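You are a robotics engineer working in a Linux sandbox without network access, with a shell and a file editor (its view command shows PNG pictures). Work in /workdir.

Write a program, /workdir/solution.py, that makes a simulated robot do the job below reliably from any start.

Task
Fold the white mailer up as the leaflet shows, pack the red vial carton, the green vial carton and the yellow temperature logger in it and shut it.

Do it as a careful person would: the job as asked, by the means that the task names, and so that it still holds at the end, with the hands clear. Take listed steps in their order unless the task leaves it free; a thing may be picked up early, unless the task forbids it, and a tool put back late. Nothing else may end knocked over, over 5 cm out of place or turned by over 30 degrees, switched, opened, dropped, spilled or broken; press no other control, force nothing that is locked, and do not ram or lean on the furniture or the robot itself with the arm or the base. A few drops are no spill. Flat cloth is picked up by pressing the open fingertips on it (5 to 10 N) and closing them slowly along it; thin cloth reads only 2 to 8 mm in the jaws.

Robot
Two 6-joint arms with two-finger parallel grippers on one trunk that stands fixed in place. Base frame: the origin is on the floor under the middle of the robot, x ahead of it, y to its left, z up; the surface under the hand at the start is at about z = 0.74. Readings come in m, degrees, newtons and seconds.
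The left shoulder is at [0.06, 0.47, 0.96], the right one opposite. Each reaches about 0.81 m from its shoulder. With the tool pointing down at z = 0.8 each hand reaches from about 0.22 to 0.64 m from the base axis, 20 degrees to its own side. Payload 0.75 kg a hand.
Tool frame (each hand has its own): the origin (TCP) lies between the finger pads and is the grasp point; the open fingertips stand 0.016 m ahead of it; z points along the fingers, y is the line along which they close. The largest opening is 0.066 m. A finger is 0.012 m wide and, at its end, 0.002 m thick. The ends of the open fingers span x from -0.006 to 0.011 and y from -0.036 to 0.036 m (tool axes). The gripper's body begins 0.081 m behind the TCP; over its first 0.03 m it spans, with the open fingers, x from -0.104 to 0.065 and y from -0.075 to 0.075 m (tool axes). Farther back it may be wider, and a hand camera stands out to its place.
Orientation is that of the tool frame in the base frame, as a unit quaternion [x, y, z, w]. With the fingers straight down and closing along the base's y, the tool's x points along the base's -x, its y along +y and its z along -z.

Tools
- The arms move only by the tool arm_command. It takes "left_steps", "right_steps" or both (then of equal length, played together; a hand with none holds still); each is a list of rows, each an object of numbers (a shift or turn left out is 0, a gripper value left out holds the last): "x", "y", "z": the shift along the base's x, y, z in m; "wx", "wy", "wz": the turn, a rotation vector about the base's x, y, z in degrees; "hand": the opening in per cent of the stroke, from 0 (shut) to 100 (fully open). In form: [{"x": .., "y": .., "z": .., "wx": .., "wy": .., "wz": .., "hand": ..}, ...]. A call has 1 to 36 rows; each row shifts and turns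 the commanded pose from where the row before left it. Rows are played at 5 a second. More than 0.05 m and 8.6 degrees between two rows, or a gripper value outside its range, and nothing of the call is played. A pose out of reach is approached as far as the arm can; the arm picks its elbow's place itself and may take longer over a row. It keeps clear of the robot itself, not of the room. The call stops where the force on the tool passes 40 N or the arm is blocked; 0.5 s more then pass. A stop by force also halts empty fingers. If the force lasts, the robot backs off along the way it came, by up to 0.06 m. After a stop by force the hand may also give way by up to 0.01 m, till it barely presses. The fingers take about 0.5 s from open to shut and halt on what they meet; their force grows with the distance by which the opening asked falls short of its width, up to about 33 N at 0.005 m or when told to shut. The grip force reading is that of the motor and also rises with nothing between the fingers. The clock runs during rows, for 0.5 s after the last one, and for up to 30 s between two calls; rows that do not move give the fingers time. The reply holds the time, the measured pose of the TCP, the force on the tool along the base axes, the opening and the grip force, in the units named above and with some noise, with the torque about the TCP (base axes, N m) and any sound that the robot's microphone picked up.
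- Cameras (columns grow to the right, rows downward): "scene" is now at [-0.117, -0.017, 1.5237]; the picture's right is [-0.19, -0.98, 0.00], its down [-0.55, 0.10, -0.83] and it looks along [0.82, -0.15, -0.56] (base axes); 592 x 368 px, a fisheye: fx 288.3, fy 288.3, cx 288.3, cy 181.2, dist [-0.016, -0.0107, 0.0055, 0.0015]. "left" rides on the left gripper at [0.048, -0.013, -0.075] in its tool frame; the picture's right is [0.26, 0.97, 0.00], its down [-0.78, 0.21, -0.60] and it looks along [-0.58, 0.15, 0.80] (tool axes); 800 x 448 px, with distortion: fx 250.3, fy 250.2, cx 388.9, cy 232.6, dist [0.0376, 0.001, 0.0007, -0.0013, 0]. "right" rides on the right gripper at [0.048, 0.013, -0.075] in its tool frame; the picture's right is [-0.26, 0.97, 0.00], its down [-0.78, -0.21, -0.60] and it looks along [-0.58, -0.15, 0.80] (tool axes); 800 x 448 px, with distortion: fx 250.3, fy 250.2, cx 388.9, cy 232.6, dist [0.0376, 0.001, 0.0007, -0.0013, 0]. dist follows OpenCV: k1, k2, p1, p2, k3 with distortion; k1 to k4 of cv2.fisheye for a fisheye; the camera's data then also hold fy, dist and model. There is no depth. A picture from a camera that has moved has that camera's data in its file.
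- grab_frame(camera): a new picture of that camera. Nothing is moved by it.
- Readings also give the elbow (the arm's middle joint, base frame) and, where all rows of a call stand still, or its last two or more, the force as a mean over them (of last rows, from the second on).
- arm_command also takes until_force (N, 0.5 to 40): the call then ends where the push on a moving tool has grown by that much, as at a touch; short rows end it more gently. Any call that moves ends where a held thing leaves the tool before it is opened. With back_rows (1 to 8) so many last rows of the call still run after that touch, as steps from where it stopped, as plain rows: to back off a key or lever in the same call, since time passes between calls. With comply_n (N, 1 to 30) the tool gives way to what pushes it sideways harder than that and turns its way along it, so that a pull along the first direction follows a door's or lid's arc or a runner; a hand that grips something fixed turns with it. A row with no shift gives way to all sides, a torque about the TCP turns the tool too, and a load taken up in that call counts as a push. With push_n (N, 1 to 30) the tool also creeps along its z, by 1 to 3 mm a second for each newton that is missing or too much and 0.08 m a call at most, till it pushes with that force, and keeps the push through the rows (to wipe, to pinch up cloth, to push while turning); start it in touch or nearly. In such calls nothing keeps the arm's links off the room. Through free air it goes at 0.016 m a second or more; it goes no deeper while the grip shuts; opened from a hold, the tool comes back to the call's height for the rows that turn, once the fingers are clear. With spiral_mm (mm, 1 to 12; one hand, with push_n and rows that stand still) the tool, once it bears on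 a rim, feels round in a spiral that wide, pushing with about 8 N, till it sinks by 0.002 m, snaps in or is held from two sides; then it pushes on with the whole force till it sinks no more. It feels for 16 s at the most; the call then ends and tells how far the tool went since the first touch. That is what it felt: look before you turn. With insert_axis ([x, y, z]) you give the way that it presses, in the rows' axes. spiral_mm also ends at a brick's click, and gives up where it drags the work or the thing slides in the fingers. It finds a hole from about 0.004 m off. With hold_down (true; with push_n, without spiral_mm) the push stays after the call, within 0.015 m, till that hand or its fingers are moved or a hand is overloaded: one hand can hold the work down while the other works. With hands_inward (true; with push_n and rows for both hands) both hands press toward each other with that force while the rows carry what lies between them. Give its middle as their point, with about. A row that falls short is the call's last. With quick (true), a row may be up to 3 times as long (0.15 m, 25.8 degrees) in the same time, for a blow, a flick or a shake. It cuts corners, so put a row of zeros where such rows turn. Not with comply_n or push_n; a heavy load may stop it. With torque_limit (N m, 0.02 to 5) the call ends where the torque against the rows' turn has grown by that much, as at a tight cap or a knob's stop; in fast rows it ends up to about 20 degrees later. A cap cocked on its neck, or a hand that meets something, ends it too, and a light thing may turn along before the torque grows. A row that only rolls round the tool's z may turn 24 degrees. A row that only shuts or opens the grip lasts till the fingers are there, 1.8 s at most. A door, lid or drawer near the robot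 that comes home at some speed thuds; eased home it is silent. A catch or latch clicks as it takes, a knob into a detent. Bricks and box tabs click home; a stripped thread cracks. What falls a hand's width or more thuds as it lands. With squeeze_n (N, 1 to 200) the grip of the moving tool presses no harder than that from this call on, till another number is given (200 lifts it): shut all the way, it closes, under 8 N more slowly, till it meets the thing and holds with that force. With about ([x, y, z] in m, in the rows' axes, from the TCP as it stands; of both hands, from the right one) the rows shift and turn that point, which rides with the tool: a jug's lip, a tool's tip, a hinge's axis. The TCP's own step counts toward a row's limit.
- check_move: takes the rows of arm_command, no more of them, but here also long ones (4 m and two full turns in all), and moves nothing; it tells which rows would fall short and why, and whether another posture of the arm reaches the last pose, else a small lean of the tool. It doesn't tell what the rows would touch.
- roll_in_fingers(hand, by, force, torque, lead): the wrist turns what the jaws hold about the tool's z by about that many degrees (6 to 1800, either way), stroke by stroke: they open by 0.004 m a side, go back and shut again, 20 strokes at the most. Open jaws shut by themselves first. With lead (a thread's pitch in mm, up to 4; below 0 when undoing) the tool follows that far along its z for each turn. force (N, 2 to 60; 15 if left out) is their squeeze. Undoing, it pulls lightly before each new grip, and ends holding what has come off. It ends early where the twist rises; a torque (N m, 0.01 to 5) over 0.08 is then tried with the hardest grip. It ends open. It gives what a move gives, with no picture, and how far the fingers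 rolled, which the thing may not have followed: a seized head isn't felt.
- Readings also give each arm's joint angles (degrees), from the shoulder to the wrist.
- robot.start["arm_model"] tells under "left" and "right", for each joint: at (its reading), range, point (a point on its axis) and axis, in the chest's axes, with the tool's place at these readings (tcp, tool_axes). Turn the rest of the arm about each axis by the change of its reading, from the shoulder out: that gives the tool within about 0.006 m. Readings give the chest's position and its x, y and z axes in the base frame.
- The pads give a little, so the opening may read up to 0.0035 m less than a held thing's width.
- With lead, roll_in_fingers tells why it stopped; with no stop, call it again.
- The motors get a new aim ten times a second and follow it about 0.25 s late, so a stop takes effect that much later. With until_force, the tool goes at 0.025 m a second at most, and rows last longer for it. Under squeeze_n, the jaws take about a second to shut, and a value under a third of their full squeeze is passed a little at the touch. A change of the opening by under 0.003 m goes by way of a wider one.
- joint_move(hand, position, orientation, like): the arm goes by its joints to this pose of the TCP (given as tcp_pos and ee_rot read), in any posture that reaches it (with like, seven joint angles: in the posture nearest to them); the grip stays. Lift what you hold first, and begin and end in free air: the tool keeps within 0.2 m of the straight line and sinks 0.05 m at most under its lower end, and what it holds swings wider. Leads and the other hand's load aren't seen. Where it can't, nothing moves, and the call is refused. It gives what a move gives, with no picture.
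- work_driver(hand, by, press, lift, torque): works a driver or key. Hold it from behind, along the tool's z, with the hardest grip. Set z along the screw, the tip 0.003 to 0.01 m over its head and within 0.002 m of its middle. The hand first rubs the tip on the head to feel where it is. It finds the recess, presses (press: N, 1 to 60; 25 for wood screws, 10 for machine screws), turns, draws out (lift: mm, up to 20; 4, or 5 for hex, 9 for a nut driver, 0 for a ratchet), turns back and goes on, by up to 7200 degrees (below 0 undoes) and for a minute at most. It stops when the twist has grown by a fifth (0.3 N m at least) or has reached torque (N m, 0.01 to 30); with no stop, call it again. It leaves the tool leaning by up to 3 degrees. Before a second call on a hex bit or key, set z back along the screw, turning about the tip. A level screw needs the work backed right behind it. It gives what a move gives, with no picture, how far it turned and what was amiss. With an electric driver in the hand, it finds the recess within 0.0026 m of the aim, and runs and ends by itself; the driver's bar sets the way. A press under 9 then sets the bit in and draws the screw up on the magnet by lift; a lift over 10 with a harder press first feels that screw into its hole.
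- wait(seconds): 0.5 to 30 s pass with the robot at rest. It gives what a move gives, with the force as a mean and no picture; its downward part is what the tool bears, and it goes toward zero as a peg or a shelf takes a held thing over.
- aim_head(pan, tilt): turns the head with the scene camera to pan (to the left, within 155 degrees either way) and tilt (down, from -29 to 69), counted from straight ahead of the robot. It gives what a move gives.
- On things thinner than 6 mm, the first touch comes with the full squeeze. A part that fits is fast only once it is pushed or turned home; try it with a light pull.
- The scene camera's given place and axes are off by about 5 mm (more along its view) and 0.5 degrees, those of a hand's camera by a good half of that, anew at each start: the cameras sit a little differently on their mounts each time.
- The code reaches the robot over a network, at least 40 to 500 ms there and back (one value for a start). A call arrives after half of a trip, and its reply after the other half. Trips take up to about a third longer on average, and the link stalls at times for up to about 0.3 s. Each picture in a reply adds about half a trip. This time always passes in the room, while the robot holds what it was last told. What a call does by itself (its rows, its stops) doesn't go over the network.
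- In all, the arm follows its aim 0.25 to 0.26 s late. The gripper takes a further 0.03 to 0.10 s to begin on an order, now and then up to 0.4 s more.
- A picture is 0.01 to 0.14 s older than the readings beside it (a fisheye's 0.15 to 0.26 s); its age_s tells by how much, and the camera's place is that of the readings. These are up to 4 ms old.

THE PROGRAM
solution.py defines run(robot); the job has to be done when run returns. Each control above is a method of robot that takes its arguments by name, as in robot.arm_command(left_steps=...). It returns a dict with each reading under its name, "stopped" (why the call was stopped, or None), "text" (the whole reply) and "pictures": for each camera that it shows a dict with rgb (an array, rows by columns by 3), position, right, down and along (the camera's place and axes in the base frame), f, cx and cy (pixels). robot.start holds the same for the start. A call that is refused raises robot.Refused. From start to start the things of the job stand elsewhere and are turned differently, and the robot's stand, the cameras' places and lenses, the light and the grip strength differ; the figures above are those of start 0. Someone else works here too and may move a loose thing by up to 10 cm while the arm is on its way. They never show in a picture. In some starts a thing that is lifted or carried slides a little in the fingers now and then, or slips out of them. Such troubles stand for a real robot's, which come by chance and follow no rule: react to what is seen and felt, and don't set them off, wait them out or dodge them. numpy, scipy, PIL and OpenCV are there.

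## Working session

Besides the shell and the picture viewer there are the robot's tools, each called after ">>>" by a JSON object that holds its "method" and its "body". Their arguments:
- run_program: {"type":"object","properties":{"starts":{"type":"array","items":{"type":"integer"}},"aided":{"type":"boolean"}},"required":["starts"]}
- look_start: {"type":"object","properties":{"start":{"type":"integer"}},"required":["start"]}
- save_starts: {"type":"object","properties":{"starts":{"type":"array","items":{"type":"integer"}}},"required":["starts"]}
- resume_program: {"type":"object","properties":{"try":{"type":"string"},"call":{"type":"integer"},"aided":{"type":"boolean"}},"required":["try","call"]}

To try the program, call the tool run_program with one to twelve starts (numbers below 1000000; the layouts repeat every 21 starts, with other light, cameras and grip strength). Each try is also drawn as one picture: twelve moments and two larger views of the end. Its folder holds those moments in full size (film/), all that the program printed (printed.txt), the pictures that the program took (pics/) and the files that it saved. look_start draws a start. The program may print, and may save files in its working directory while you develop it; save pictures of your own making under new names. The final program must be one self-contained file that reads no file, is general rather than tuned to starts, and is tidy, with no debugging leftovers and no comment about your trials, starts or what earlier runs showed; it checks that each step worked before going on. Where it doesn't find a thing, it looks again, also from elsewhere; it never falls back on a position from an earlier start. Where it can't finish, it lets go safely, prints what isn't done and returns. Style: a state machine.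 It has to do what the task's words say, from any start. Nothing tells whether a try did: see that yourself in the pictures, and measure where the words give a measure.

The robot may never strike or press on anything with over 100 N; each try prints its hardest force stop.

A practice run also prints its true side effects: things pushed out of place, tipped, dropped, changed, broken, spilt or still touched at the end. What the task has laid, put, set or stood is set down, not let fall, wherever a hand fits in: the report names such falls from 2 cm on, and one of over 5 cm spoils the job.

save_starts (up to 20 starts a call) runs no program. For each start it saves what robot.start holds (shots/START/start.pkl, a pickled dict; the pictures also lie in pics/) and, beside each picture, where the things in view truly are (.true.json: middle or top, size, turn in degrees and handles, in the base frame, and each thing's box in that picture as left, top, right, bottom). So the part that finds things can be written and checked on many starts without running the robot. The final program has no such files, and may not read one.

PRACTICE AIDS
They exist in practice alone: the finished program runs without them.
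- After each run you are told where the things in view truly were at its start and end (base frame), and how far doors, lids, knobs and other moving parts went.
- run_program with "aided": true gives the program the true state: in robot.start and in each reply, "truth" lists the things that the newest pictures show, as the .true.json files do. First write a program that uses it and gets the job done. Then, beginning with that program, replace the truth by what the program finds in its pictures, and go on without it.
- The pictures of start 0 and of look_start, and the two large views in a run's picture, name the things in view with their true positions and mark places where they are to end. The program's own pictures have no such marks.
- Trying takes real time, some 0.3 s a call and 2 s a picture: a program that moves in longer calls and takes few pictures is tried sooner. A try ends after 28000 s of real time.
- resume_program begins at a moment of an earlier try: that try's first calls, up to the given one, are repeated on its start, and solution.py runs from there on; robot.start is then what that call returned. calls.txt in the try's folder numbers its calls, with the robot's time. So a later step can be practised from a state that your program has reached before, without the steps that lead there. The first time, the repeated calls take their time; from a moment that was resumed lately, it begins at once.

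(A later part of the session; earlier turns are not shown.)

```bash
cd /workdir && cat dev/rig.py dev/model.py
```

```text
# ---------------------------------------------------------------- the arms

TIP = shift(0.0034, 0, 0.016)        # the middle of the fingertips, in the tool frame
STROKE = 0.066
PARKED = np.radians([15, 0, 95])      # the first three joints of an arm that is out of the way
# How far a joint's command has to lead it, going down and going up in angle.
LEAD = np.radians([[-0.2, -1.85, -0.65, -0.2, -0.35, -0.3], [0.2, 0.0, 0.05, 0.3, 0.3, 0.3]])
STIFFNESS = np.array([130.0, 170, 230, 15, 45, 12])      # of the joints, N m/rad
# Errors of one arm: joint offsets, the camera's turn on its mount, the shift of the hand, sag of two joints.
ERROR_SIGMA = np.r_[np.radians([1, 1.5, 1.5, 2, 2, 2]), np.radians([0.3] * 3), [0.0015] * 3, np.radians([1.5] * 2)]


FINGER_BALLS = np.array([(3, 1, 11, 6), (2, 5, -5, 11), (1, 9, -22, 16), (-1, 13, -45, 22), (-2, 14, -66, 26)]) / 1000
PALM_BALLS = np.array([(-8, y, -94, 30) for y in (-56, -28, 0, 28, 56)] + [(48, 0, -90, 36), (-80, 0, -120, 42)]
                      + [(0, 0, z, 42) for z in (-130, -170, -210)]) / 1000
DECK = np.array([(-0.3, -0.6, 0.78), (0.165, 0.6, 0.92)])      # the robot's own base, as a box


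def aim(p, along, closing):
    """Fingertip pose: at p, the fingers pointing along a direction and closing along (about) another."""
    z = unit(along)
    y = unit(np.asarray(closing, float) - z * np.dot(closing, z))
    return frame(p, np.array([cross(y, z), y, z]).T)


def percent(width):
    return float(np.clip(100 * width / STROKE, 0, 100))


class Hand:
    """One arm: its readings, its command, and how its true pose differs from the read one."""

    def __init__(self, side, start):
        self.side = side
        self.sign = 1 if side == 'left' else -1
        self.chain = Chain(start['arm_model'][side], frame(start['chest position'], np.array(start['chest axes']).T))
        self.error = np.zeros(len(ERROR_SIGMA))
        self.read(start)
        self.mount = inv(self.tcp) @ View(start['pictures'][side]).reported
        self.mount_read = self.mount
        self.opening = self.width
        self.stopped()

    def read(self, reply):
        self.tcp = frame(reply[self.side + '_tcp_pos'], Rotation.from_quat(reply[self.side + '_ee_rot']).as_matrix())
        self.q = self.chain.ik(self.tcp, np.radians(np.array(reply[self.side + '_joint angles'])[JOINTS]))[0]
        self.width = reply[self.side + '_gripper_width']
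        self.force = np.array(reply[self.side + '_wrist_force'])

    def offsets(self, q, error):
        _, points, axes = self.chain.links(q)
        lever = lambda j, k: cross(points[k] - points[j], (0, 0, -1)) @ axes[j]
        sag = [0, error[12] * (lever(1, 2) + 2 * lever(1, 5) - 1.2), error[13] * (3 * lever(2, 5) - 0.8), 0, 0, 0]
        return error[:6] + sag

    def true_tcp(self, q, error=None):
        error = self.error if error is None else error
        return self.chain.fk(q + self.offsets(q, error)) @ frame(error[9:12])

    def camera(self, q, error=None):
        error = self.error if error is None else error
        turned = rotm(error[6:9])
        tip = TIP[:3, 3]
        return self.true_tcp(q, error) @ frame(tip - turned @ tip, turned) @ self.mount

    @property
    def tip(self):
        """True pose of the fingertips."""
        return self.true_tcp(self.q) @ TIP

    @property
    def aimed(self):
        """Where the fingertips were last told to be."""
        return self.true_tcp(self.goal) @ TIP

    def balls(self, q):
        """Centres and radii of balls that fill the gripper and the forearm."""
        T, joints, _ = self.chain.links(q + self.error[:6])
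        finger = FINGER_BALLS + (0, self.width / 2, 0, 0)
        tool = np.vstack([finger, finger * (1, -1, 1, 1), PALM_BALLS])
        forearm = np.linspace(joints[2], joints[4], 8)
        return np.vstack([apply(T, tool[:, :3]), forearm]), np.r_[tool[:, 3], [0.04] * 8]

    def joints_for(self, tip, q):
        """Joint readings at which the fingertips truly have this pose, and by how much that falls short."""
        q, miss = self.chain.ik(tip @ inv(TIP) @ frame(-self.error[9:12]), q + self.error[:6])
        return q - self.offsets(q - self.error[:6], self.error), miss

    def trace(self, route, q):
        """Joint readings along a route from a first guess, or None where it cannot be followed."""
        out = [self.joints_for(route[0], q)[0]]
        for a, b in zip(route[:1] + route, route):
            d, angle = gap(a, b)
            for t in np.linspace(0, 1, int(max(d / 0.025, angle / 8)) + 2)[1:]:
                q, miss = self.joints_for(blend(a, b, t), out[-1])
                if miss > 0.002:
                    return None
                out.append(q)
        return np.array(out)

    def posture_for(self, route):
        """The joint readings at the start of a route from which it is followed best."""
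        best, least = None, np.inf
        for wrist in ((0, 70, 90), (0, 70, -90), (0, -50, 90), (0, -50, -90), (100, 50, 0), (-100, 50, 0),
                      (100, -50, 0), (-100, -50, 0), np.degrees(self.q[3:])):
            q, miss = self.joints_for(route[0], np.radians(np.r_[30, 30, 100, wrist]))
            path = self.trace(route, q) if miss < 0.002 else None
            if path is not None:
                room = np.minimum(path - self.chain.limits[:, 0], self.chain.limits[:, 1] - path).min()
                room = min(room, np.abs(path[:, 4]).min() - 0.1)      # a straight wrist cannot steer
                cost = 10 * max(0, 0.3 - room) + 0.3 * np.abs(path[0] - self.q).sum() + 0.2 * np.abs(path[:, 3]).max()
                if cost < least:
                    best, least = path[0], cost
        if best is None:
            raise Trouble(f'the {self.side} hand cannot reach its work')
        return best

    def row_to(self, goal, lead):
        """The row (tool pose and opening) that commands these joint readings, with this lead over the friction."""
        T, J = self.chain.jacobian(goal)
        load = J.T @ np.r_[self.push, cross(T[:3, :3] @ TIP[:3, 3], self.push)]
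        self.goal, self.lead = goal, lead
        return {'pose': self.chain.fk(goal + lead + load / STIFFNESS)}

    def row_along(self, goal):
        return self.row_to(goal, np.clip(self.lead + 10 * (goal - self.goal), *LEAD))

    def stopped(self):
        self.command, self.goal, self.lead, self.push = self.tcp, self.q, np.zeros(6), np.zeros(3)


def split_long_rows(rows):
    """Cuts rows (hand -> list) that are longer than the robot takes into equal parts; gives each its pose."""
    out, last = {hand: [] for hand in rows}, {hand: hand.command for hand in rows}
    for both in zip(*rows.values()):
        goals = {hand: row.get('pose', last[hand]) for hand, row in zip(rows, both)}
        parts = 1 + int(max((gap(last[hand], goals[hand]) / np.array([0.049, 8.5])).max() for hand in rows))
        for hand, row in zip(rows, both):
            out[hand] += [dict(row, pose=blend(last[hand], goals[hand], (i + 1) / parts)) for i in range(parts)]
        last = goals
    return out


def as_steps(start, rows):
    """Rows in the robot's own form: each a shift and a turn from the one before."""
    steps = []
    for before, row in zip([start] + [row['pose'] for row in rows], rows):
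        change = np.r_[(row['pose'] - before)[:3, 3], np.degrees(rotv(row['pose'] @ inv(before)))]
        steps.append(dict(zip(('x', 'y', 'z', 'wx', 'wy', 'wz'), change.tolist())))
        if 'hand' in row:
            steps[-1]['hand'] = row['hand']
    return steps


class Trouble(Exception):
    """A step did not work."""


class Rig:
    """Both arms and the cameras."""

    heard = ''

    def __init__(self, robot):
        self.robot = robot
        self.reply = robot.start
        self.hands = {side: Hand(side, robot.start) for side in SIDES}
        self.left, self.right = self.hands['left'], self.hands['right']

    def take(self, reply):
        self.reply = reply
        self.heard += ''.join(re.findall(r'heard: (.*)', reply['text']))
        for hand in self.hands.values():
            hand.read(reply)
        debug_take(self)
        return reply

    def command(self, hand, T, q):
        """Goes to a tool pose by the joints; afterwards the commanded pose is known exactly."""
        self.take(self.robot.joint_move(hand=hand.side, position=T[:3, 3].tolist(),
                                        orientation=Rotation.from_matrix(T[:3, :3]).as_quat().tolist(),
                                        like=np.degrees(np.insert(q, 2, 0)).tolist()))
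        hand.command = T

    def jump(self, hand, q):
        self.command(hand, hand.chain.fk(q), q)
        hand.goal, hand.lead, hand.push = hand.q, q - hand.q, np.zeros(3)

    def other(self, hand):
        return self.right if hand is self.left else self.left

    def obstacles(self):
        """Points on everything that stands on the table."""
        return np.vstack([apply(self.box @ folded(name, self.angles), GRIDS[name]) for name in PANELS])

    def way_to(self, hand, goal):
        """Joint readings to pass on a way to a goal that keeps clear of everything."""
        things, (others, sizes) = cKDTree(self.obstacles()), self.other(hand).balls(self.other(hand).q)

        def clearance(q):
            centres, radii = hand.balls(q)
            deck = np.linalg.norm(centres - np.clip(centres, *DECK), axis=1) + 0.015
            arm = (np.linalg.norm(centres[:, None] - others, axis=2) - sizes).min(1)
            return (np.min([things.query(centres)[0], centres[:, 2] - TABLE, deck, arm], 0) - radii).min()

        ends = [(q, hand.chain.fk(q), clearance(q)) for q in (hand.q, goal)]

        def free(a, b):
            for q in np.linspace(a, b, int(np.abs(b - a).max() / 0.04) + 3)[1:]:
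                wanted = min([0.035] + [room - 0.002 + 0.06 * np.abs(q - end).max() for end, _, room in ends])
                if clearance(q) < wanted:
                    return False
            return True

        if free(hand.q, goal):
            return [goal]
        random = np.random.default_rng(0)
        sides = []
        for q, T, _ in ends:
            moved = [shift(0, hand.sign * out, up) @ T @ shift(0, 0, -back)
                     for up in (0, 0.08, 0.16, 0.24) for back in (0, 0.1) for out in (0, 0.1)]
            vias = [hand.chain.ik(pose, q)[0] for pose in moved[1:]] + [np.r_[PARKED, q[3:]]]
            vias += [np.clip(q + random.normal(0, 0.3, 6), *hand.chain.limits.T) for _ in range(15)]
            sides.append([q] + [via for via in vias if free(q, via)])
        ways = [[a, *via, b] for a in sides[0] for b in sides[1]
                for via in ([], [np.r_[PARKED, a[3:]], np.r_[PARKED, b[3:]]])]
        length = lambda way: (0.3 * len(way) + np.abs(np.diff([hand.q, *way, goal], axis=0) * (2, 2, 2, 1, 1, 1)).max(1).sum())
        for way in sorted(ways, key=length):
            if all(free(a, b) for a, b in zip(way, way[1:])):
                way = [hand.q, *way, goal]
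                return [b for a, b in zip(way, way[1:]) if np.abs(a - b).max() > 1e-3]
        raise Trouble(f'the {hand.side} hand finds no free way')

    def go(self, hand, goal):
        for q in self.way_to(hand, goal):
            self.jump(hand, q)

    def park(self, hand):
        self.go(hand, np.r_[PARKED, hand.q[3:]])

    def travel(self, hand, route, opening=None):
        """Goes through free air to the start of a route, in the posture that suits all of it."""
        q = hand.posture_for(route)
        if opening is not None and opening < hand.width - 0.002:
            self.grip({hand: opening})
        self.go(hand, q)
        if opening is not None and opening > hand.width + 0.002:
            self.grip({hand: opening})

    def play(self, rows, **options):
        """Plays rows for one or both hands."""
        rows = split_long_rows(rows)
        while count := min(36, *map(len, rows.values())):
            steps = {hand.side + '_steps': as_steps(hand.command, part[:count]) for hand, part in rows.items()}
            reply = self.take(self.robot.arm_command(**steps, **options))
            why = reply['stopped'] or ('out of reach' if 'out of reach' in reply['text'] else '')
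            slipped = re.search(r'row (\d+).*held thing left', why)
            if why and not slipped:
                for hand in self.hands.values():
                    if reply['stopped'] or f'{hand.side} hand out of reach' in reply['text']:
                        hand.stopped()
                raise Trouble(f'the arm was stopped ({why})')
            count = int(slipped[1]) if slipped else count
            for hand, part in rows.items():
                hand.command, rows[hand] = part[count - 1]['pose'], part[count:]
            if slipped:     # card that gives way in the jaws counts as a thing that has left them
                for hand in self.hands.values():
                    self.command(hand, hand.command, hand.q)

    def move(self, paths, speed=0.12, spin=30, opening=None, push=None, settle=0, **options):
        """Takes the fingertips along paths (hand -> pose or list of poses, of equal lengths)."""
        paths = {hand: [hand.aimed] + (path if isinstance(path, list) else [path]) for hand, path in paths.items()}
        legs = len(next(iter(paths.values()))) - 1
        cost = [max(max(d / speed, a / spin) for d, a in (gap(path[i], path[i + 1]) for path in paths.values()))
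                for i in range(legs)]
        clock = np.r_[0, np.cumsum(np.array(cost) + 1e-6)]
        count = int(np.ceil(clock[-1] * 5))
        goals = {hand: [] for hand in paths}
        for hand, path in paths.items():
            q = hand.goal
            for t in np.arange(1, count + 1) * clock[-1] / count:
                i = min(np.searchsorted(clock, t) - 1, legs - 1)
                q, miss = hand.joints_for(blend(path[i], path[i + 1], (t - clock[i]) / (clock[i + 1] - clock[i])), q)
                if miss > 0.003:
                    raise Trouble(f'the {hand.side} hand cannot reach {np.round(path[i + 1][:3, 3], 3)}')
                goals[hand].append(q)
        rows = {hand: [] for hand in paths}
        for hand in paths:
            before, after = hand.push, np.array((push or {}).get(hand, (0, 0, 0)), float)
            for i, q in enumerate(goals[hand]):
                hand.push = before + (after - before) * min(1, (i + 1) / min(count, 3))
                rows[hand].append(hand.row_along(q))
        for hand, width in (opening or {}).items():
            told = before = hand.opening
            for i, row in enumerate(rows[hand]):
                now = before + (width - before) * (i + 1) / count
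                if i + 1 == count or min(abs(now - told), abs(width - now)) > 0.0035:
                    row['hand'], told = percent(now), now
            hand.opening = width
        self.play(rows, **options)
        self.settle(list(paths), settle)

    def follow(self, hand, steps):
        """One row for each (fingertip pose, push)."""
        rows = []
        for tip, push in steps:
            hand.push = np.array(push, float)
            rows.append(hand.row_along(hand.joints_for(tip, hand.goal)[0]))
        self.play({hand: rows})

    def stroke(self, hand, keys, speed=0.04, spin=30):
        """Takes one hand through (fingertip pose, opening, push) keys, all three changing together."""
        rows, last, told = [], (hand.aimed, hand.opening, hand.push), hand.opening
        for key in keys:
            d, angle = gap(last[0], key[0])
            count = max(1, round(5 * max((d + abs(key[1] - last[1]) / 2) / speed, angle / spin)))
            for t in np.arange(1, count + 1) / count:
                q, miss = hand.joints_for(blend(last[0], key[0], t), hand.goal)
                if miss > 0.003:
                    raise Trouble(f'the {hand.side} hand cannot reach {np.round(key[0][:3, 3], 3)}')
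                hand.push = (1 - t) * np.array(last[2], float) + t * np.array(key[2], float)
                rows.append(hand.row_along(q))
                width = (1 - t) * last[1] + t * key[1]
                if abs(width - told) > 0.0032 or (width == 0 < told):
                    rows[-1]['hand'], told = percent(width), width
            last = key
        hand.opening = told
        self.play({hand: rows})

    def settle(self, hands, tries=2, within=0.001):
        """Corrects for what the friction has left between goal and reading."""
        for _ in range(tries):
            rows = {}
            for hand in hands:
                off = gap(hand.tip, hand.aimed)
                if off[0] > within or off[1] > 1.0:
                    e = hand.goal - hand.q
                    edge = np.where(e > 0, np.maximum(LEAD[1], hand.lead), np.minimum(LEAD[0], hand.lead))
                    near = np.abs(edge - hand.lead) < np.radians(0.25)
                    lead = np.where(near, hand.lead + e, edge)
                    lead = np.where(np.abs(e) < np.radians(0.07), hand.lead, lead)
                    rows[hand] = [hand.row_to(hand.goal, np.clip(lead, LEAD[0] - 0.015, LEAD[1] + 0.015)), {}]
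            if not rows:
                return
            self.play(rows)

    def grip(self, widths, **options):
        for hand, width in widths.items():
            hand.opening = width
        self.play({hand: [{'hand': percent(width)}, {}] for hand, width in widths.items()}, **options)

    def look(self, hand=None):
        """A picture from a hand (with the camera's true pose) or from the head."""
        name = hand.side if hand else 'scene'
        reply = self.robot.grab_frame(camera=name)
        view = View(reply['pictures'][name])
        view.hand = hand
        if hand:
            view.q = hand.chain.ik(view.reported @ inv(hand.mount_read), hand.q)[0]
            view.pose = hand.camera(view.q)
            view.opening = hand.width
        debug_view(self, view, reply)
        return view


# ---------------------------------------------------------------- the mailer
# Its frame: origin on the table under the middle of the floor, x toward the lid, y left, z up.

CARD = 0.003
TABLE = 0.74


def mirrored(half):
    return half + [(u, -v) for u, v in reversed(half)]


def build_panels():
    """name -> (parent, a point of the crease, its axis, outline), all as on the flat blank."""
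    table = {'floor': (None, (0, 0), (1, 0), mirrored([(-54, 93), (54, 93)])),
             'front': ('floor', (-54, 0), (0, 1), mirrored([(-117, 90), (-54, 90)])),
             'back': ('floor', (54, 0), (0, -1), mirrored([(54, 90), (117, 90)])),
             'lid': ('back', (117, 0), (0, -1), mirrored([(117, 82), (221.5, 82)])),
             'tuck': ('lid', (221.5, 0), (0, -1),
                      mirrored([(221.5, 77.5), (258, 77.5), (268, 75), (275.5, 67), (277.5, 58)]))}
    ear = [(57, 90), (57, 135), (61, 139), (99.5, 139), (113.5, 114), (115, 90)]
    for s, side in ((1, 'left'), (-1, 'right')):
        for name, parent, v, shape in (
                ('front ear', 'front', 90, [(-u, v) for u, v in reversed(ear)]),
                ('back ear', 'back', 90, ear),
                ('outer', 'floor', 93.2, [(-55, 93.2), (-55, 156.3), (55, 156.3), (55, 93.2)]),
                ('top', side + ' outer', 156.3, [(-51, 156.3), (-51, 163.1), (51, 163.1), (51, 156.3)]),
                ('inner', side + ' top', 163.1, [(-51, 163.1), (-48, 224), (48, 224), (51, 163.1)]),
                ('wing', 'lid', 82, [(120, 82), (125, 98), (135, 111), (148, 124), (164, 135.5), (196, 135.5),
                                     (215, 82)])):
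            table[side + ' ' + name] = (parent, (0, s * v), (s, 0), [(a, s * b) for a, b in shape[::s]])
    return {name: (parent, np.r_[np.array(point) / 1000, CARD / 2], np.r_[axis, 0.0], np.array(shape) / 1000)
            for name, (parent, point, axis, shape) in table.items()}


PANELS = build_panels()


def folded(name, angles):
    """Takes points of a panel from the flat blank to where they are with the creases at these angles."""
    parent, point, axis, _ = PANELS[name]
    if parent is None:
        return np.eye(4)
    return folded(parent, angles) @ turn(axis, angles.get(name, 0), point)


def panel_grid(outline, spacing):
    """Points spread over a flat panel and round its rim."""
    low, high = outline.min(0), outline.max(0)
    grid = np.stack(np.meshgrid(*map(np.arange, low + spacing / 2, high, [spacing] * 2)), -1).reshape(-1, 2)
    inner = [p for p in grid if cv2.pointPolygonTest(np.float32(outline), tuple(p), False) > 0]
    rim = sample_edges([(a, b, 0) for a, b in zip(outline, np.roll(outline, -1, 0))], spacing)[0]
    points = np.vstack([outline, rim, *inner])
    return np.c_[points, np.full(len(points), CARD / 2)]


GRIDS = {name: panel_grid(panel[3], 0.012) for name, panel in PANELS.items()}


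def blank_edges():
    """The flat blank's free edges and its slots."""
    runs = [[(277.5, 0), (277.5, 58), (275.5, 67), (268, 75), (258, 77.5), (224, 77.5)],
            [(214, 85), (196, 135.5), (164, 135.5), (148, 124), (135, 111), (125, 98)],
            [(114.8, 95), (113.5, 114), (99.5, 139), (62, 139)], [(55, 141), (55, 154)],
            [(50.7, 165), (48, 224), (40, 224)], [(14, 224), (-14, 224)], [(-40, 224), (-48, 224), (-50.7, 165)],
            [(-55, 154), (-55, 141)], [(-62, 139), (-99.5, 139), (-113.5, 114), (-114.8, 95)],
            [(-117, 88), (-117, 13)]]
    runs += [[(u - 11.5, 89), (u + 11.5, 89), (u + 11.5, 84), (u - 11.5, 84), (u - 11.5, 89)] for u in (-27.5, 27.5)]
    segments = []
    for run in runs:
        for a, b in zip(run, run[1:]):
            du, dv = unit(np.subtract(b, a))
            for s in (1, -1):
                segments.append(((a[0] / 1e3, s * a[1] / 1e3, CARD), (b[0] / 1e3, s * b[1] / 1e3, CARD),
                                 (dv, -s * du, 0)))
    return sample_edges(segments, 0.004)


BLANK_EDGES = blank_edges()


def on_table(x, y, yaw, z=TABLE):
    return shift(x, y, z) @ turn((0, 0, 1), yaw)


def yaw_of(T):
    return np.degrees(np.arctan2(T[1, 0], T[0, 0]))


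def find_blank(view):
    """Rough place of the flat blank in a picture, by laying its shape over the table's plane; or None."""
    cell = 0.004
    x, y = np.arange(-0.1, 0.85, cell), np.arange(-0.6, 0.6, cell)
    X, Y = np.meshgrid(x, y, indexing='ij')
    px = view.project(np.stack([X, Y, np.full_like(X, TABLE)], -1))
    grey = np.where(view.inside(px), view.sample(view.pale, px), 0)
    desk = grey[(X > 0.25) & (X < 0.62) & (np.abs(Y) < 0.45) & (grey > 0)]
    low, high = np.percentile(desk, [35, 93])
    white = np.where(grey > (low + high) / 2, 1, np.where(grey > 0.65 * low, -1, 0)).astype(np.float32)
    half, best = 76, (0, None)
    for yaw in range(-90, 91, 3):
        R = turn((0, 0, 1), yaw)[:2, :2]
        shape = np.zeros((2 * half + 1,) * 2, np.uint8)
        for panel in PANELS.values():
            cv2.fillPoly(shape, [np.round((panel[3] @ R.T)[:, ::-1] / cell + half).astype(np.int32)], 1)
        kernel = 2.0 * shape - cv2.dilate(shape, np.ones((11, 11), np.uint8))
        score = cv2.filter2D(white, -1, kernel.astype(np.float32), borderType=cv2.BORDER_CONSTANT)
        i, j = np.unravel_index(np.argmax(score), score.shape)
        if score[i, j] / np.abs(kernel).sum() > best[0]:
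            best = (score[i, j] / np.abs(kernel).sum(), on_table(x[i], y[j], yaw))
    return best[1] if best[0] > 0.4 else None
```

```bash
cd /workdir && cat dev/kin.py dev/view.py dev/calib.py; cat tools/geo.py tools/t6.py tools/t7.py tools/t8.py tools/common.py
```

```text
import re

import numpy as np
import cv2
from scipy.ndimage import gaussian_filter, map_coordinates
from scipy.spatial import cKDTree
from scipy.spatial.transform import Rotation

SIDES = ('left', 'right')
JOINTS = [0, 1, 3, 4, 5, 6]          # the readings list a fixed joint too


# ---------------------------------------------------------------- geometry

def unit(v):
    v = np.asarray(v, float)
    return v / np.linalg.norm(v)


def cross(a, b):
    return np.array([a[1] * b[2] - a[2] * b[1], a[2] * b[0] - a[0] * b[2], a[0] * b[1] - a[1] * b[0]])


def rotm(w):
    """Rotation matrix of a rotation vector in radians."""
    return cv2.Rodrigues(np.asarray(w, float).reshape(3, 1))[0]


def rotv(R):
    return Rotation.from_matrix(R[:3, :3]).as_rotvec()


def frame(p=(0, 0, 0), R=None):
    T = np.eye(4)
    T[:3, 3] = p
    if R is not None:
        T[:3, :3] = R
    return T


def inv(T):
    return frame(-T[:3, :3].T @ T[:3, 3], T[:3, :3].T)


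def apply(T, P):
    return np.asarray(P, float) @ T[:3, :3].T + T[:3, 3]


def turn(axis, degrees, point=(0, 0, 0)):
    """The motion that turns about an axis through a point."""
    R = rotm(unit(axis) * np.radians(degrees))
    return frame(point - R @ np.asarray(point, float), R)


def shift(x, y, z):
    return frame((x, y, z))


def blend(A, B, t):
    R = rotm(t * rotv(B[:3, :3] @ A[:3, :3].T)) @ A[:3, :3]
    return frame(A[:3, 3] + t * (B[:3, 3] - A[:3, 3]), R)


def gap(A, B):
    """Distance (m) and angle (degrees) between two poses."""
    return np.linalg.norm(A[:3, 3] - B[:3, 3]), np.degrees(np.linalg.norm(rotv(A[:3, :3] @ B[:3, :3].T)))


class Chain:
    """Kinematics of one arm, from the model that the robot reports."""

    def __init__(self, model, chest):
        self.at = np.radians(np.array(model['at'])[JOINTS])
        self.limits = np.radians(np.array(model['range'])[JOINTS])
        self.points = apply(chest, np.array(model['point'])[JOINTS])
        self.axes = np.array([chest[:3, :3] @ unit(model['axis'][j]) for j in JOINTS])
        self.tool = chest @ frame(model['tcp'], Rotation.from_matrix(np.array(model['tool_axes']).T).as_matrix())

    def links(self, q):
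        """Tool pose, and a point on each joint's axis with that axis."""
        R, t, points, axes = np.eye(3), np.zeros(3), [], []
        for p, a, d in zip(self.points, self.axes, q - self.at):
            points.append(R @ p + t)
            axes.append(R @ a)
            R = R @ rotm(a * d)
            t = points[-1] - R @ p
        return frame(t, R) @ self.tool, np.array(points), np.array(axes)

    def fk(self, q):
        return self.links(q)[0]

    def jacobian(self, q):
        T, points, axes = self.links(q)
        return T, np.vstack([np.cross(axes, T[:3, 3] - points).T, axes.T])

    def ik(self, target, q):
        """Joint angles nearest to q for a tool pose, and what is left of the error (m)."""
        scale = np.array([1, 1, 1, 0.2, 0.2, 0.2])
        for _ in range(60):
            T, J = self.jacobian(q)
            e = np.r_[target[:3, 3] - T[:3, 3], rotv(target[:3, :3] @ T[:3, :3].T)] * scale
            if np.linalg.norm(e) < 2e-5:
                break
            J = J * scale[:, None]
            d = np.linalg.solve(J.T @ J + (1e-6 + 0.01 * e @ e) * np.eye(6), J.T @ e)
            q = np.clip(q + d / max(1, np.abs(d).max() / 0.4), *self.limits.T)
        return q, np.linalg.norm(e)


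# ---------------------------------------------------------------- pictures

class View:
    """One picture with its lens and the camera pose that the robot reported."""

    def __init__(self, pic):
        self.rgb = np.asarray(pic['rgb'])
        self.height, self.width = self.rgb.shape[:2]
        axes = np.array([pic['right'], pic['down'], pic['along']], float).T
        self.reported = frame(pic['position'], Rotation.from_matrix(axes).as_matrix())
        self.pose = self.reported
        self.focal = np.array([pic['f'], pic.get('fy', pic['f'])], float)
        self.centre = np.array([pic['cx'], pic['cy']], float)
        self.dist = np.r_[pic.get('dist', []), np.zeros(5)][:5]
        self.fisheye = pic.get('model') == 'fisheye'
        self.pale = gaussian_filter(self.rgb.min(2).astype(np.float32), 0.7)
        self.bright = gaussian_filter(self.rgb.max(2).astype(np.float32), 0.7)

    def pixels(self, X):
        """Pixels of points given in the camera's frame."""
        z = np.maximum(X[..., 2], 1e-3)
        x, y, k = X[..., 0] / z, X[..., 1] / z, self.dist
        r2 = x * x + y * y
        if self.fisheye:
            r = np.sqrt(r2) + 1e-12
            t = np.arctan(r)
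            s = t * (1 + k[0] * t ** 2 + k[1] * t ** 4 + k[2] * t ** 6 + k[3] * t ** 8) / r
            xd, yd = x * s, y * s
        else:
            r2 = np.minimum(r2, 20)
            s = 1 + k[0] * r2 + k[1] * r2 ** 2 + k[4] * r2 ** 3
            xd = x * s + 2 * k[2] * x * y + k[3] * (r2 + 2 * x * x)
            yd = y * s + k[2] * (r2 + 2 * y * y) + 2 * k[3] * x * y
        return np.stack([xd, yd], -1) * self.focal + self.centre

    def project(self, P):
        return self.pixels(apply(inv(self.pose), P))

    def inside(self, px, margin=3):
        return ((px[..., 0] > margin) & (px[..., 0] < self.width - 1 - margin)
                & (px[..., 1] > margin) & (px[..., 1] < self.height - 1 - margin))

    def rays(self, px):
        """Base-frame directions of pixels."""
        px = np.asarray(px, float).reshape(-1, 1, 2)
        K = np.array([[self.focal[0], 0, self.centre[0]], [0, self.focal[1], self.centre[1]], [0, 0, 1]])
        if self.fisheye:
            xy = cv2.fisheye.undistortPoints(px, K, self.dist[:4].copy())
        else:
            xy = cv2.undistortPoints(px, K, self.dist)
        return np.c_[xy.reshape(-1, 2), np.ones(len(px))] @ self.pose[:3, :3].T

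    def on_plane(self, px, z):
        d = self.rays(px)
        return self.pose[:3, 3] + d * ((z - self.pose[2, 3]) / np.minimum(d[:, 2], -1e-3))[:, None]

    def sample(self, image, px):
        return map_coordinates(image, [px[..., 1], px[..., 0]], order=1, mode='nearest')

    def normals(self, X, tangent, outward):
        """Pixels of edge points (camera frame) and the edges' outward normals in the picture."""
        px = self.pixels(X)
        t = self.pixels(X + 1e-3 * tangent) - px
        n = np.c_[t[:, 1], -t[:, 0]] / (np.linalg.norm(t, axis=1)[:, None] + 1e-9)
        side = ((self.pixels(X + 1e-3 * outward) - px) * n).sum(1)
        return px, n * np.where(side < 0, -1, 1)[:, None]

    def find_steps(self, image, px, n, reach, least, floor=None):
        """Along each normal, the strongest fall of the image (not to below floor): offsets, and which were found."""
        s = np.arange(-reach - 2, reach + 2.1, 0.5)
        line = self.sample(image, px[:, None] + n[:, None] * s[None, :, None])
        fall = line[:, :-4] - line[:, 4:]
        if floor is not None:
            fall = np.where(np.c_[line[:, 8:], np.repeat(line[:, -1:], 4, 1)] > floor, fall, 0)
        k = np.clip(np.argmax(fall, 1), 1, fall.shape[1] - 2)
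        i = np.arange(len(k))
        bend = fall[i, k - 1] - 2 * fall[i, k] + fall[i, k + 1]
        fine = 0.25 * (fall[i, k - 1] - fall[i, k + 1]) / np.where(bend < -1e-6, bend, -1e9)
        offset = s[2:-2][k] + np.clip(fine, -0.5, 0.5)
        return offset, (fall[i, k] > least) & (np.abs(offset) < reach) & self.inside(px)


def sample_edges(segments, spacing):
    """Points, tangents and outward normals along (start, end, outward) segments."""
    P, T, N = [], [], []
    for a, b, out in segments:
        a, b = np.asarray(a, float), np.asarray(b, float)
        n = max(1, int(np.linalg.norm(b - a) / spacing))
        for t in (np.arange(n) + 0.5) / n:
            P.append(a + t * (b - a))
            T.append(unit(b - a))
            N.append(out)
    return np.array(P), np.array(T), np.array(N, float)


def nudged(T, d):
    """A pose shifted by d[:3] and turned by d[3:] about its own origin, along the outer axes."""
    return frame(T[:3, 3] + d[:3], rotm(d[3:]) @ T[:3, :3])


def fit_camera(view, pose, edges, image, reaches, sigma, least, floor=None):
    """Camera pose (in the edges' frame) that lays the model's edges on the picture's.

    Returns the pose, its information matrix, and the number of edge points that agree."""
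    P, T, N = edges
    start, prior = pose, np.diag(1 / np.repeat(sigma, 3) ** 2)
    for reach in reaches:
        R = pose[:3, :3]
        X = apply(inv(pose), P)
        px, n = view.normals(X, T @ R, N @ R)
        offset, ok = view.find_steps(image, px, n, reach, least, floor)
        ok &= X[:, 2] > 0.02
        goal, n, Q = (px + n * offset[:, None])[ok], n[ok], P[ok]

        def misses(camera):
            return ((view.pixels(apply(inv(camera), Q)) - goal) * n).sum(1)

        for _ in range(4):
            r = misses(pose)
            J = np.stack([(misses(nudged(pose, d)) - r) / 1e-5 for d in np.eye(6) * 1e-5], 1)
            scale = 0.2 * reach + 0.1
            w = 1 / (scale ** 2 + r ** 2)
            info = J.T @ (J * w[:, None])
            away = np.r_[pose[:3, 3] - start[:3, 3], rotv(pose @ inv(start))]
            pose = nudged(pose, -np.linalg.solve(info + prior, J.T @ (w * r) + prior @ away))
    return pose, info, int((np.abs(misses(pose)) < 0.8).sum())


def finger_edges(width, shape=None):
    """The outline of both fingertips as the hand's own camera sees it, in the tool frame."""
    far0, far1, near0, near1, pad, back, rise = FINGER if shape is None else shape
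    segments = []
    for s in (-1, 1):
        y = width / 2
        segments += [((far0, s * (y + rise), 0.015), (far1, s * (y + pad), -0.012), (-1, 0, 0)),
                     ((near0, s * (y + rise + 0.002), 0.015), (near1, s * (y + back), -0.012), (1, s, 0))]
        segments += [((far0 + 0.002, s * (y + rise), 0.016), (near0 - 0.002, s * (y + rise), 0.016), (0, 0, 1))] * 3
    return sample_edges(segments, 0.0015)


FINGER = (-0.0018, -0.0111, 0.0085, 0.0144, 0.0026, 0.0124, 0.0002)


def fit_mount(view, mount, width, shape=None):
    """Where the camera sits on its hand, from the fingertips in its picture."""
    edges = P, T, N = finger_edges(width, shape)
    dark = -np.log(view.bright + 10)
    steps = np.arange(-0.009, 0.0091, 0.001)
    trials = np.stack(np.meshgrid(steps, steps, steps[::2]), -1).reshape(-1, 3)
    R = mount[:3, :3]
    X = apply(inv(mount), P)
    n = view.normals(X, T @ R, N @ R)[1]
    px = view.pixels(X[None] - trials[:, None])
    score = np.clip(view.sample(dark, px - 2 * n) - view.sample(dark, px + 2 * n), -0.3, 0.5).mean(1)
    guess = mount @ frame(trials[np.argmax(score)])
    image = -np.minimum(view.bright, 140)
    return fit_camera(view, guess, edges, image, (5, 3, 2), (0.005, np.radians(0.02)), 4)


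# ---------------------------------------------------------------- calibration on the flat blank

def sight_blank(view, box, wide=True):
    """Fits the flat blank in a hand's picture. Returns the camera's pose in its frame and the fit's weight."""
    floor = 0.55 * np.median(view.pale[view.pale > 45])
    reaches = (30, 20, 12, 8, 5, 3, 3) if wide else (10, 6, 4, 3, 3)
    pose, info, count = fit_camera(view, inv(box) @ view.pose, BLANK_EDGES, view.pale, reaches,
                                   (0.006, np.radians(1.5)), 14, min(floor, 48))
    return (pose, info) if count > 90 else None


def calibrate(hands, sightings, box):
    """Finds the arms' errors and the blank's place that agree best with all sightings."""
    from_x = lambda x: shift(0, 0, x[3]) @ box @ shift(x[0], x[1], 0) @ turn((0, 0, 1), np.degrees(x[2]))
    size = len(ERROR_SIGMA)
    play = np.diag(np.r_[[0.0007] * 3, [np.radians(0.15)] * 3] ** 2)
    weights = [np.linalg.cholesky(np.linalg.inv(4 * np.linalg.inv(info) + play)).T for _, _, info in sightings]

    def residuals(x):
        errors = {hand: x[4 + size * i:4 + size * (i + 1)] for i, hand in enumerate(hands)}
        out = [x[:4] / (0.05, 0.05, 0.2, 0.002)] + [e / ERROR_SIGMA for e in errors.values()]
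        for (view, pose, _), weight in zip(sightings, weights):
            model = inv(from_x(x)) @ view.hand.camera(view.q, errors[view.hand])
            out.append(weight @ np.r_[model[:3, 3] - pose[:3, 3], rotv(model @ inv(pose))])
        return np.concatenate(out)

    x = np.r_[np.zeros(4), np.concatenate([hand.error for hand in hands])]
    for _ in range(3):
        r = residuals(x)
        J = np.stack([(residuals(x + d) - r) / 1e-5 for d in np.eye(len(x)) * 1e-5], 1)
        w = 1 / np.sqrt(1 + (r / 3) ** 2)
        x = x - np.linalg.lstsq(J * w[:, None], r * w, rcond=None)[0]
    for i, hand in enumerate(hands):
        hand.error = x[4 + size * i:4 + size * (i + 1)]
    return from_x(x), float(np.sqrt(np.mean(residuals(x) ** 2)))
# offline geometry checks: exec after common.py
from scipy.spatial import cKDTree, ConvexHull
ST=pickle.load(open('/workdir/shots/0/start.pkl','rb'))
def _box(x,y,z): return np.array([(a,b,c) for a in x for b in y for c in z],float)
SECT=[(.016,.002,-.002,.0085),(-.005,.010,-.009,.013),(-.022,.018,-.015,.017),(-.045,.026,-.025,.022),(-.078,.028,-.03,.025)]
def gripper_parts(side,w):
    P={}
    for s in(-1,1):
        for i,(a,b) in enumerate(zip(SECT,SECT[1:])):
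            P[f'f{"+" if s>0 else "-"}{i}']=np.array([(x,s*(w/2+t),z) for z,T,x0,x1 in(a,b) for x in(x0,x1) for t in(0,T)])
    o=-.013 if side=='left' else .013
    P['rail']=_box((-.035,.02),(-.075,.075),(-.078,-.11)); P['cam']=_box((.03,.065),(o-.025,o+.025),(-.075,-.105))
    P['dummy']=np.r_[_box((-.06,-.104),(-.025,.025),(-.09,)),_box((-.04,-.11),(-.025,.025),(-.15,))]
    P['wrist']=_box((-.03,.03),(-.035,.035),(-.11,-.22))
    return P
def _surf(V,d=0.003):
    H=ConvexHull(V,qhull_options='QJ'); out=[]
    for t in H.simplices:
        a,b,c=V[t]; n=int(max(np.linalg.norm(b-a),np.linalg.norm(c-a),np.linalg.norm(c-b))/d)+1
        i,j=np.meshgrid(np.arange(n+1),np.arange(n+1)); k=i+j<=n
        out.append(a+np.outer(i[k]/n,b-a)+np.outer(j[k]/n,c-a))
    out=np.vstack(out); return out[np.unique(np.round(out/d*1.5),axis=0,return_index=True)[1]]
_C={}
def cloud(side,w):
    k=(side,round(w,3))
    if k not in _C: _C[k]={n:_surf(V,0.0015 if n[-1]=='0' else 0.004) for n,V in gripper_parts(side,w).items()}
    return _C[k]
def panel_dist(P,name,angles,B):
    X=apply(inv(B@folded(name,angles)),P); poly=PANELS[name][3]
    a=poly; b=np.roll(poly,-1,0); e=b-a
    t=np.clip(((X[:,None,:2]-a)*e).sum(2)/(e*e).sum(1),0,1); d=np.linalg.norm(X[:,None,:2]-a-t[...,None]*e,axis=2).min(1)
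    cr=e[:,0]*(X[:,None,1]-a[:,1])-e[:,1]*(X[:,None,0]-a[:,0]); ins=(cr>=0).all(1)|(cr<=0).all(1)
    h=np.abs(X[:,2]-CARD/2)-CARD/2
    return np.where(ins,np.where(h<0.0008,-np.maximum(d,1e-4),h),np.hypot(d,np.maximum(h,0))).min()
class Geo:
    def __init__(s,B):
        s.B=B; s.h={k:Hand(k,ST) for k in SIDES}; s.q={k:s.h[k].q for k in SIDES}; s.frames=[]; s.state={}
    def check(s,tag,poses,angles,near=0.004,draw=True,quiet=False):
        """poses: side -> (tip pose in box frame, width)"""
        s.state.update(poses); out=[tag]; allp={}; solids=[]
        for k,(T,w) in s.state.items():
            T=s.B@T; q,miss=s.h[k].joints_for(T,s.q[k]); s.q[k]=q; tool=T@inv(TIP)
            C={n:apply(tool,V) for n,V in cloud(k,w).items()}
            _,pts,_=s.h[k].chain.links(q)
            arm=pts[2]+np.outer(np.linspace(0,1,40),pts[4]-pts[2])
            allp[k]=np.vstack(list(C.values())); solids+=[(apply(tool,V),(70,70,150) if k=='left' else (70,130,70)) for V in gripper_parts(k,w).values()]
            if k not in poses: continue
            body=np.vstack([v for n,v in C.items() if n[0]!='f']); A=allp[k]; low=A[(A[:,2]>0.79)&(A[:,2]<0.92)]
            m=f"{k[0].upper()} q{np.degrees(q).round().astype(int)}"
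            if miss>0.001: m+=f' MISS {miss*1e3:.0f}'
            if body[:,2].min()<TABLE+0.02: m+=f' bodyz {(body[:,2].min()-TABLE)*1e3:.0f}'
            if A[:,2].min()<TABLE-0.0005: m+=f' TABLE {(A[:,2].min()-TABLE)*1e3:.0f}'
            if len(low) and low[:,0].min()<0.19: m+=f' deck {low[:,0].min()*1e3:.0f}'
            if ((arm[:,2]<0.94)&(arm[:,0]<0.21)).any(): m+=' ARMDECK'
            for p in PANELS:
                if panel_dist(A[::7],p,angles,s.B)>0.02: continue
                hits={n:panel_dist(V,p,angles,s.B) for n,V in C.items()}; hits={n:d for n,d in hits.items() if d<near}
                if hits: n=min(hits,key=hits.get); m+=f" [{p}:{n} {hits[n]*1e3:.0f}]"
            out.append(m)
        if len(allp)==2:
            d=cKDTree(allp['left']).query(allp['right'][::2])[0].min()
            if d<0.04: out.append(f'HANDS {d*1e3:.0f}')
        if not quiet: print(' '.join(out))
        if draw: s.frames.append((tag,solids,dict(angles)))
    def draw(s,views=((0,10),(90,10),(30,50)),cols=2,size=(300,230),sel=None):
        ims=[]
        for tag,solids,angles in (s.frames if sel is None else [s.frames[i] for i in sel]):
            row=[]
            for az,el in views:
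                az,el=np.radians([az,el]); f=np.array([np.cos(az)*np.cos(el),np.sin(az)*np.cos(el),-np.sin(el)]); r=unit(cross(f,(0,0,1))); u=cross(r,f)
                W,H=size; im=np.full((H,W,3),110,np.uint8); zb=np.full((H,W),9.); c=s.B[:3,3]+(0.01,0,0.07); k=W/0.5; tris=[]
                for p in PANELS:
                    V=apply(s.B@folded(p,angles),np.c_[PANELS[p][3],np.full(len(PANELS[p][3]),CARD/2)]); tris.append((V,(235,240,240),True))
                for V,col in solids:
                    for t in ConvexHull(V,qhull_options='QJ').simplices: tris.append((V[t],col,False))
                yy,xx=np.mgrid[:H,:W]
                for V,col,line in tris:
                    X=np.c_[W/2+k*(V-c)@r,H/2-k*(V-c)@u,(V-c)@f]; m=np.zeros((H,W),np.uint8); cv2.fillPoly(m,[np.round(X[:,:2]).astype(np.int32)],1)
                    if line: cv2.polylines(m,[np.round(X[:,:2]).astype(np.int32)],True,2)
                    i=m>0; co=np.linalg.lstsq(np.c_[X[:,:2],np.ones(len(X))],X[:,2],rcond=None)[0]
                    z=np.clip(co[0]*xx[i]+co[1]*yy[i]+co[2],X[:,2].min(),X[:,2].max()); ok=z<zb[i]+(0.001 if line else 0)
                    n=cross(V[1]-V[0],V[2]-V[0]); n=n/(np.linalg.norm(n)+1e-12); sh=0.6+0.4*abs(n@unit((.3,.5,.8)))
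                    I,J=yy[i][ok],xx[i][ok]; zb[I,J]=z[ok]; im[I,J]=np.where((m[I,J]==2)[:,None],30,np.array(col)*sh)
                row.append(im)
            row=np.hstack(row); cv2.putText(row,tag,(3,14),0,0.5,(0,255,255),1); ims.append(row)
        while len(ims)%cols: ims.append(ims[0]*0)
        cv2.imwrite('/workdir/v/a.png',np.vstack([np.hstack(ims[i:i+cols]) for i in range(0,len(ims),cols)]))
def mm(*p): return np.array(p,float)/1000
exec(open('/workdir/tools/common.py').read()); exec(open('/workdir/tools/geo.py').read()); exec(open('/workdir/dev/job0.py').read()); exec(open('/workdir/dev/job.py').read())
B=on_table(0.35,-0.04,-10)
def chk(side,T,w,ang={},tag='',other=None,B=B,near=0.004):
    g=Geo(B); T=T if isinstance(T,list) else [T]; w=w if isinstance(w,list) else [w]*len(T); ang=ang if isinstance(ang,list) else [ang]*len(T)
    try: g.q[side]=g.h[side].posture_for([B@t for t in T])
    except Trouble: print(tag,'unreachable'); return
    if other: g.state.update(other); g.q[list(other)[0]]=g.h[list(other)[0]].posture_for([B@list(other.values())[0][0]])
    for t,x,a in zip(T,w,ang): g.check(tag,{side:(t,x)},a,near=near)
    return g
exec(open('/workdir/tools/t6.py').read())
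B=on_table(0.39,-0.04,-2)
I=np.eye(4)
for lid in (-45,-50):
  E={'back':88,'front':92,'lid':lid,'left front ear':90}
  K=ear_keys(I,'back',1,90)
  K=[K[i] for i in (1,2,5,6,7,9,11,14)]
  chk('left',[k[0] for k in K],[k[1] for k in K],[dict(E,**{f'left back ear':a}) for a in (-38,-38,60,90,122,172,125,90)],'',B=B,near=0.008)
exec(open('/workdir/tools/t6.py').read())
import io,time
class U(pickle.Unpickler):
    def persistent_load(s,n): return None if n=='ROBOT' else globals()[n]
def load(p): return U(open(p,'rb')).load()[1]
import sys,pickle,json,os
for f in open('/workdir/dev/parts.txt').read().split(): exec(compile(open(f'/workdir/dev/{f}.py').read(),f,'exec'))
np.set_printoptions(suppress=True,precision=2,linewidth=200)
```

```bash
cd /workdir && cat runs/063_start0/printed.txt | cut -c1-220; cat tools/takes.py; ls runs/063_start0 runs/063_start0/pics | head -50
```

```text
   box [387.3 -40.1] -2.5 moved [-1.9 -0.1] -0.5 front=91 back=84 Lfront ear=-38 Rfront ear=-38 Rback ear=-38 Lback ear=-38 Lwing=8 
[218] half off -1,0,-3 F -6,5,6 Lfront ear=51 lid=-45 | box 388 -42 0 -3 t0
[220] flat off 4,1,-3 F 10,-6,-5 Lfront ear=172 front=88 | box 389 -43 0 -3 t0
[222] off off -1,0,-3 F 7,-4,-8 Lfront ear=91 | box 388 -43 0 -3 t0
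   box [388.4 -42.6] -2.7 moved [ 1.2 -2.5] -0.2  
[228] half off -1,2,-8 F 10,-4,-8 Lback ear=60 back=89 | box 388 -43 0 -3 t0
[230] flat off 9,12,-5 F -7,15,9 Lback ear=91 back=84 | box 390 -45 0 -4 t0
[232] off off -1,1,-6 F 9,-5,-8 back=89 Lback ear=56 | box 387 -43 0 -2 t0
   box [386.7 -43.1] -1.6 moved [-1.7 -0.6] 1.1  
   box [387.1 -41.8] -2.3 moved [0.4 1.3] -0.7 lid=-47 
[253] half off 0,-1,-2 F -6,-5,6 Rfront ear=71 front=90 | box 387 -42 0 -2 t0
[255] flat off 3,-0,-2 F 8,4,-6 Rfront ear=172 | box 389 -41 0 -1 t0
[257] off off 1,0,-0 F 8,4,-8 Rfront ear=90 | box 389 -41 0 -1 t0
   box [388.8 -41.3] -1.4 moved [1.6 0.6] 1.0  
[263] half off 3,-2,-4 F 9,0,-8 Rback ear=69 | box 389 -41 0 -1 t0
[265] flat off -0,-5,-6 F -12,-8,6 Rback ear=172 Rwing=4 | box 390 -41 0 -1 t0
[267] off off -0,1,-3 F 8,3,-7 Rwing=1 Rback ear=91 | box 388 -41 0 -2 t0
   box [387.8 -41.2] -2.0 moved [-0.9  0.1] -0.6  
CHECKPOINT ears 268 t 352.9
[278] top off -2,-1,-3 F -8,-7,3 Rinner=47 Rwall top=14 Router=6 | box 389 -36 0 -2 t0
[286] top off -2,-1,-3 F -9,-9,1 Rinner=41 Rwall top=11 Router=12 | box 389 -36 0 -2 t0
   box [389.1 -36.2] -2.1 moved [1.2 5. ] -0.2 Rinner=21 Rwall top=2 Router=0 
[293] up off 0,-2,-2 F -8,-6,4 Rinner=88 Rwall top=12 back=87 Router=42 | box 397 -26 0 1 t0
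[296] shut 0.0022 off -1,1,-4 F 8,13,-1 Rfront ear=87 Rinner=152 Router=14 | box 396 -30 0 1 t0
[302] slid 0.0024 off -0,-0,-4 F 9,9,0 Router=12 Rwall top=10 front=92 | box 396 -31 0 1 t0
[307] shut 0.0021 off 0,-1,-5 F 9,10,-0 Rfront ear=88 Router=8 Rinner=90 Rwall top=4 | box 394 -34 0 0 t0
[313] slid 0.0027 off -0,-1,-3 F -1,-1,-1 Rfront ear=86 | box 394 -34 0 0 t0
[318] shut 0.0024 off -1,-1,-7 F 8,10,-3 Rfront ear=88 | box 394 -34 1 0 t0
[324] slid 0.0028 off -1,-2,-4 F 1,1,-2 Rfront ear=86 | box 393 -35 0 0 t0
   box [393.  -34.9] 0.0 moved [3.8 1.5] 2.1  
[335] ridge off -5,-6,-12 F 6,5,25 Rfront ear=84 | box 393 -35 0 0 t0
   box [393.1 -35. ] 0.0 moved [ 0.  -0.1] 0.0 Rfront ear=88 
CHECKPOINT right 339 t 436.8
Traceback (most recent call last):
  File "solution.py", line 1259, in run
    leave_inside(rig,L,on_table(0.39,-0.12,-3)); sync(rig); rig.park(L)
    ~~~~~~~~~~~~^^^^^^^^^^^^^^^^^^^^^^^^^^^^^^^
  File "solution.py", line 1238, in leave_inside
    rig.move({hand: there}, speed=0.04, push={hand: 2.5 * unit((there - hand.aimed)[:3, 3] + 1e-6) - 7 * UP})
    ~~~~~~~~^^^^^^^^^^^^^^^^^^^^^^^^^^^^^^^^^^^^^^^^^^^^^^^^^^^^^^^^^^^^^^^^^^^^^^^^^^^^^^^^^^^^^^^^^^^^^^^^^
  File "solution.py", line 668, in move
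    raise Trouble(f'the {hand.side} hand cannot reach {np.round(path[i + 1][:3, 3], 3)}')
<run_path>.Trouble: the left hand cannot reach [ 0.4 -0.1  0.7]
exec(open('/workdir/tools/common.py').read())
np.set_printoptions(suppress=True,precision=1,linewidth=200)
st=pickle.load(open('/workdir/shots/0/start.pkl','rb')); H={s:Hand(s,st) for s in SIDES}
import glob
d=glob.glob(f'/workdir/runs/{sys.argv[1]}*')[0]; D=pickle.load(open(d+'/takes.pkl','rb'))
if len(sys.argv)>2:
  for n,r in D:
    if int(sys.argv[3])<=n<=int(sys.argv[4]):
        c,q,F,M,aimed,tip,push=r[sys.argv[2]]; h=H[sys.argv[2]]; qc=h.chain.ik(c,q)[0]
        print(n,'tip',(tip[:3,3]-(0,0,.74))*1e3,'off',(tip-aimed)[:3,3]*1e3,'push',push,'F',F,'dq',np.degrees(qc-q),'q',np.degrees(q).round())
else:
  for s in SIDES:
    X=[];Y=[];h=H[s]
    for n,r in D:
        c,q,F,M,aimed,tip,push=r[s]; T,J=h.chain.jacobian(q); X.append(h.chain.ik(c,q)[0]-q); Y.append(-J.T@np.r_[F,M])
    X=np.array(X);Y=np.array(Y)
    for j in range(6):
        A=np.c_[X[:,j],np.ones(len(X))]; k=np.linalg.lstsq(A,Y[:,j],rcond=None)[0]; print(s,j,k,np.std(Y[:,j]-A@k).round(2),np.std(Y[:,j]).round(2))
runs/063_start0:
calls.txt
ck_ears.pkl
ck_right.pkl
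film
film.png
log.pkl
pics
printed.txt
solution.py
takes.pkl

runs/063_start0/pics:
243_scene.json
243_scene.png
252_scene.json
252_scene.png
256_scene.json
256_scene.png
258_scene.json
258_scene.png
260_left.json
260_left.png
261_left.json
261_left.png
266_scene.json
266_scene.png
268_scene.json
268_scene.png
270_left.json
270_left.png
271_left.json
271_left.png
287_scene.json
287_scene.png
292_scene.json
292_scene.png
294_scene.json
294_scene.png
296_right.json
296_right.png
297_right.json
297_right.png
302_scene.json
302_scene.png
304_scene.json
304_scene.png
306_right.json
306_right.png
307_right.json
```

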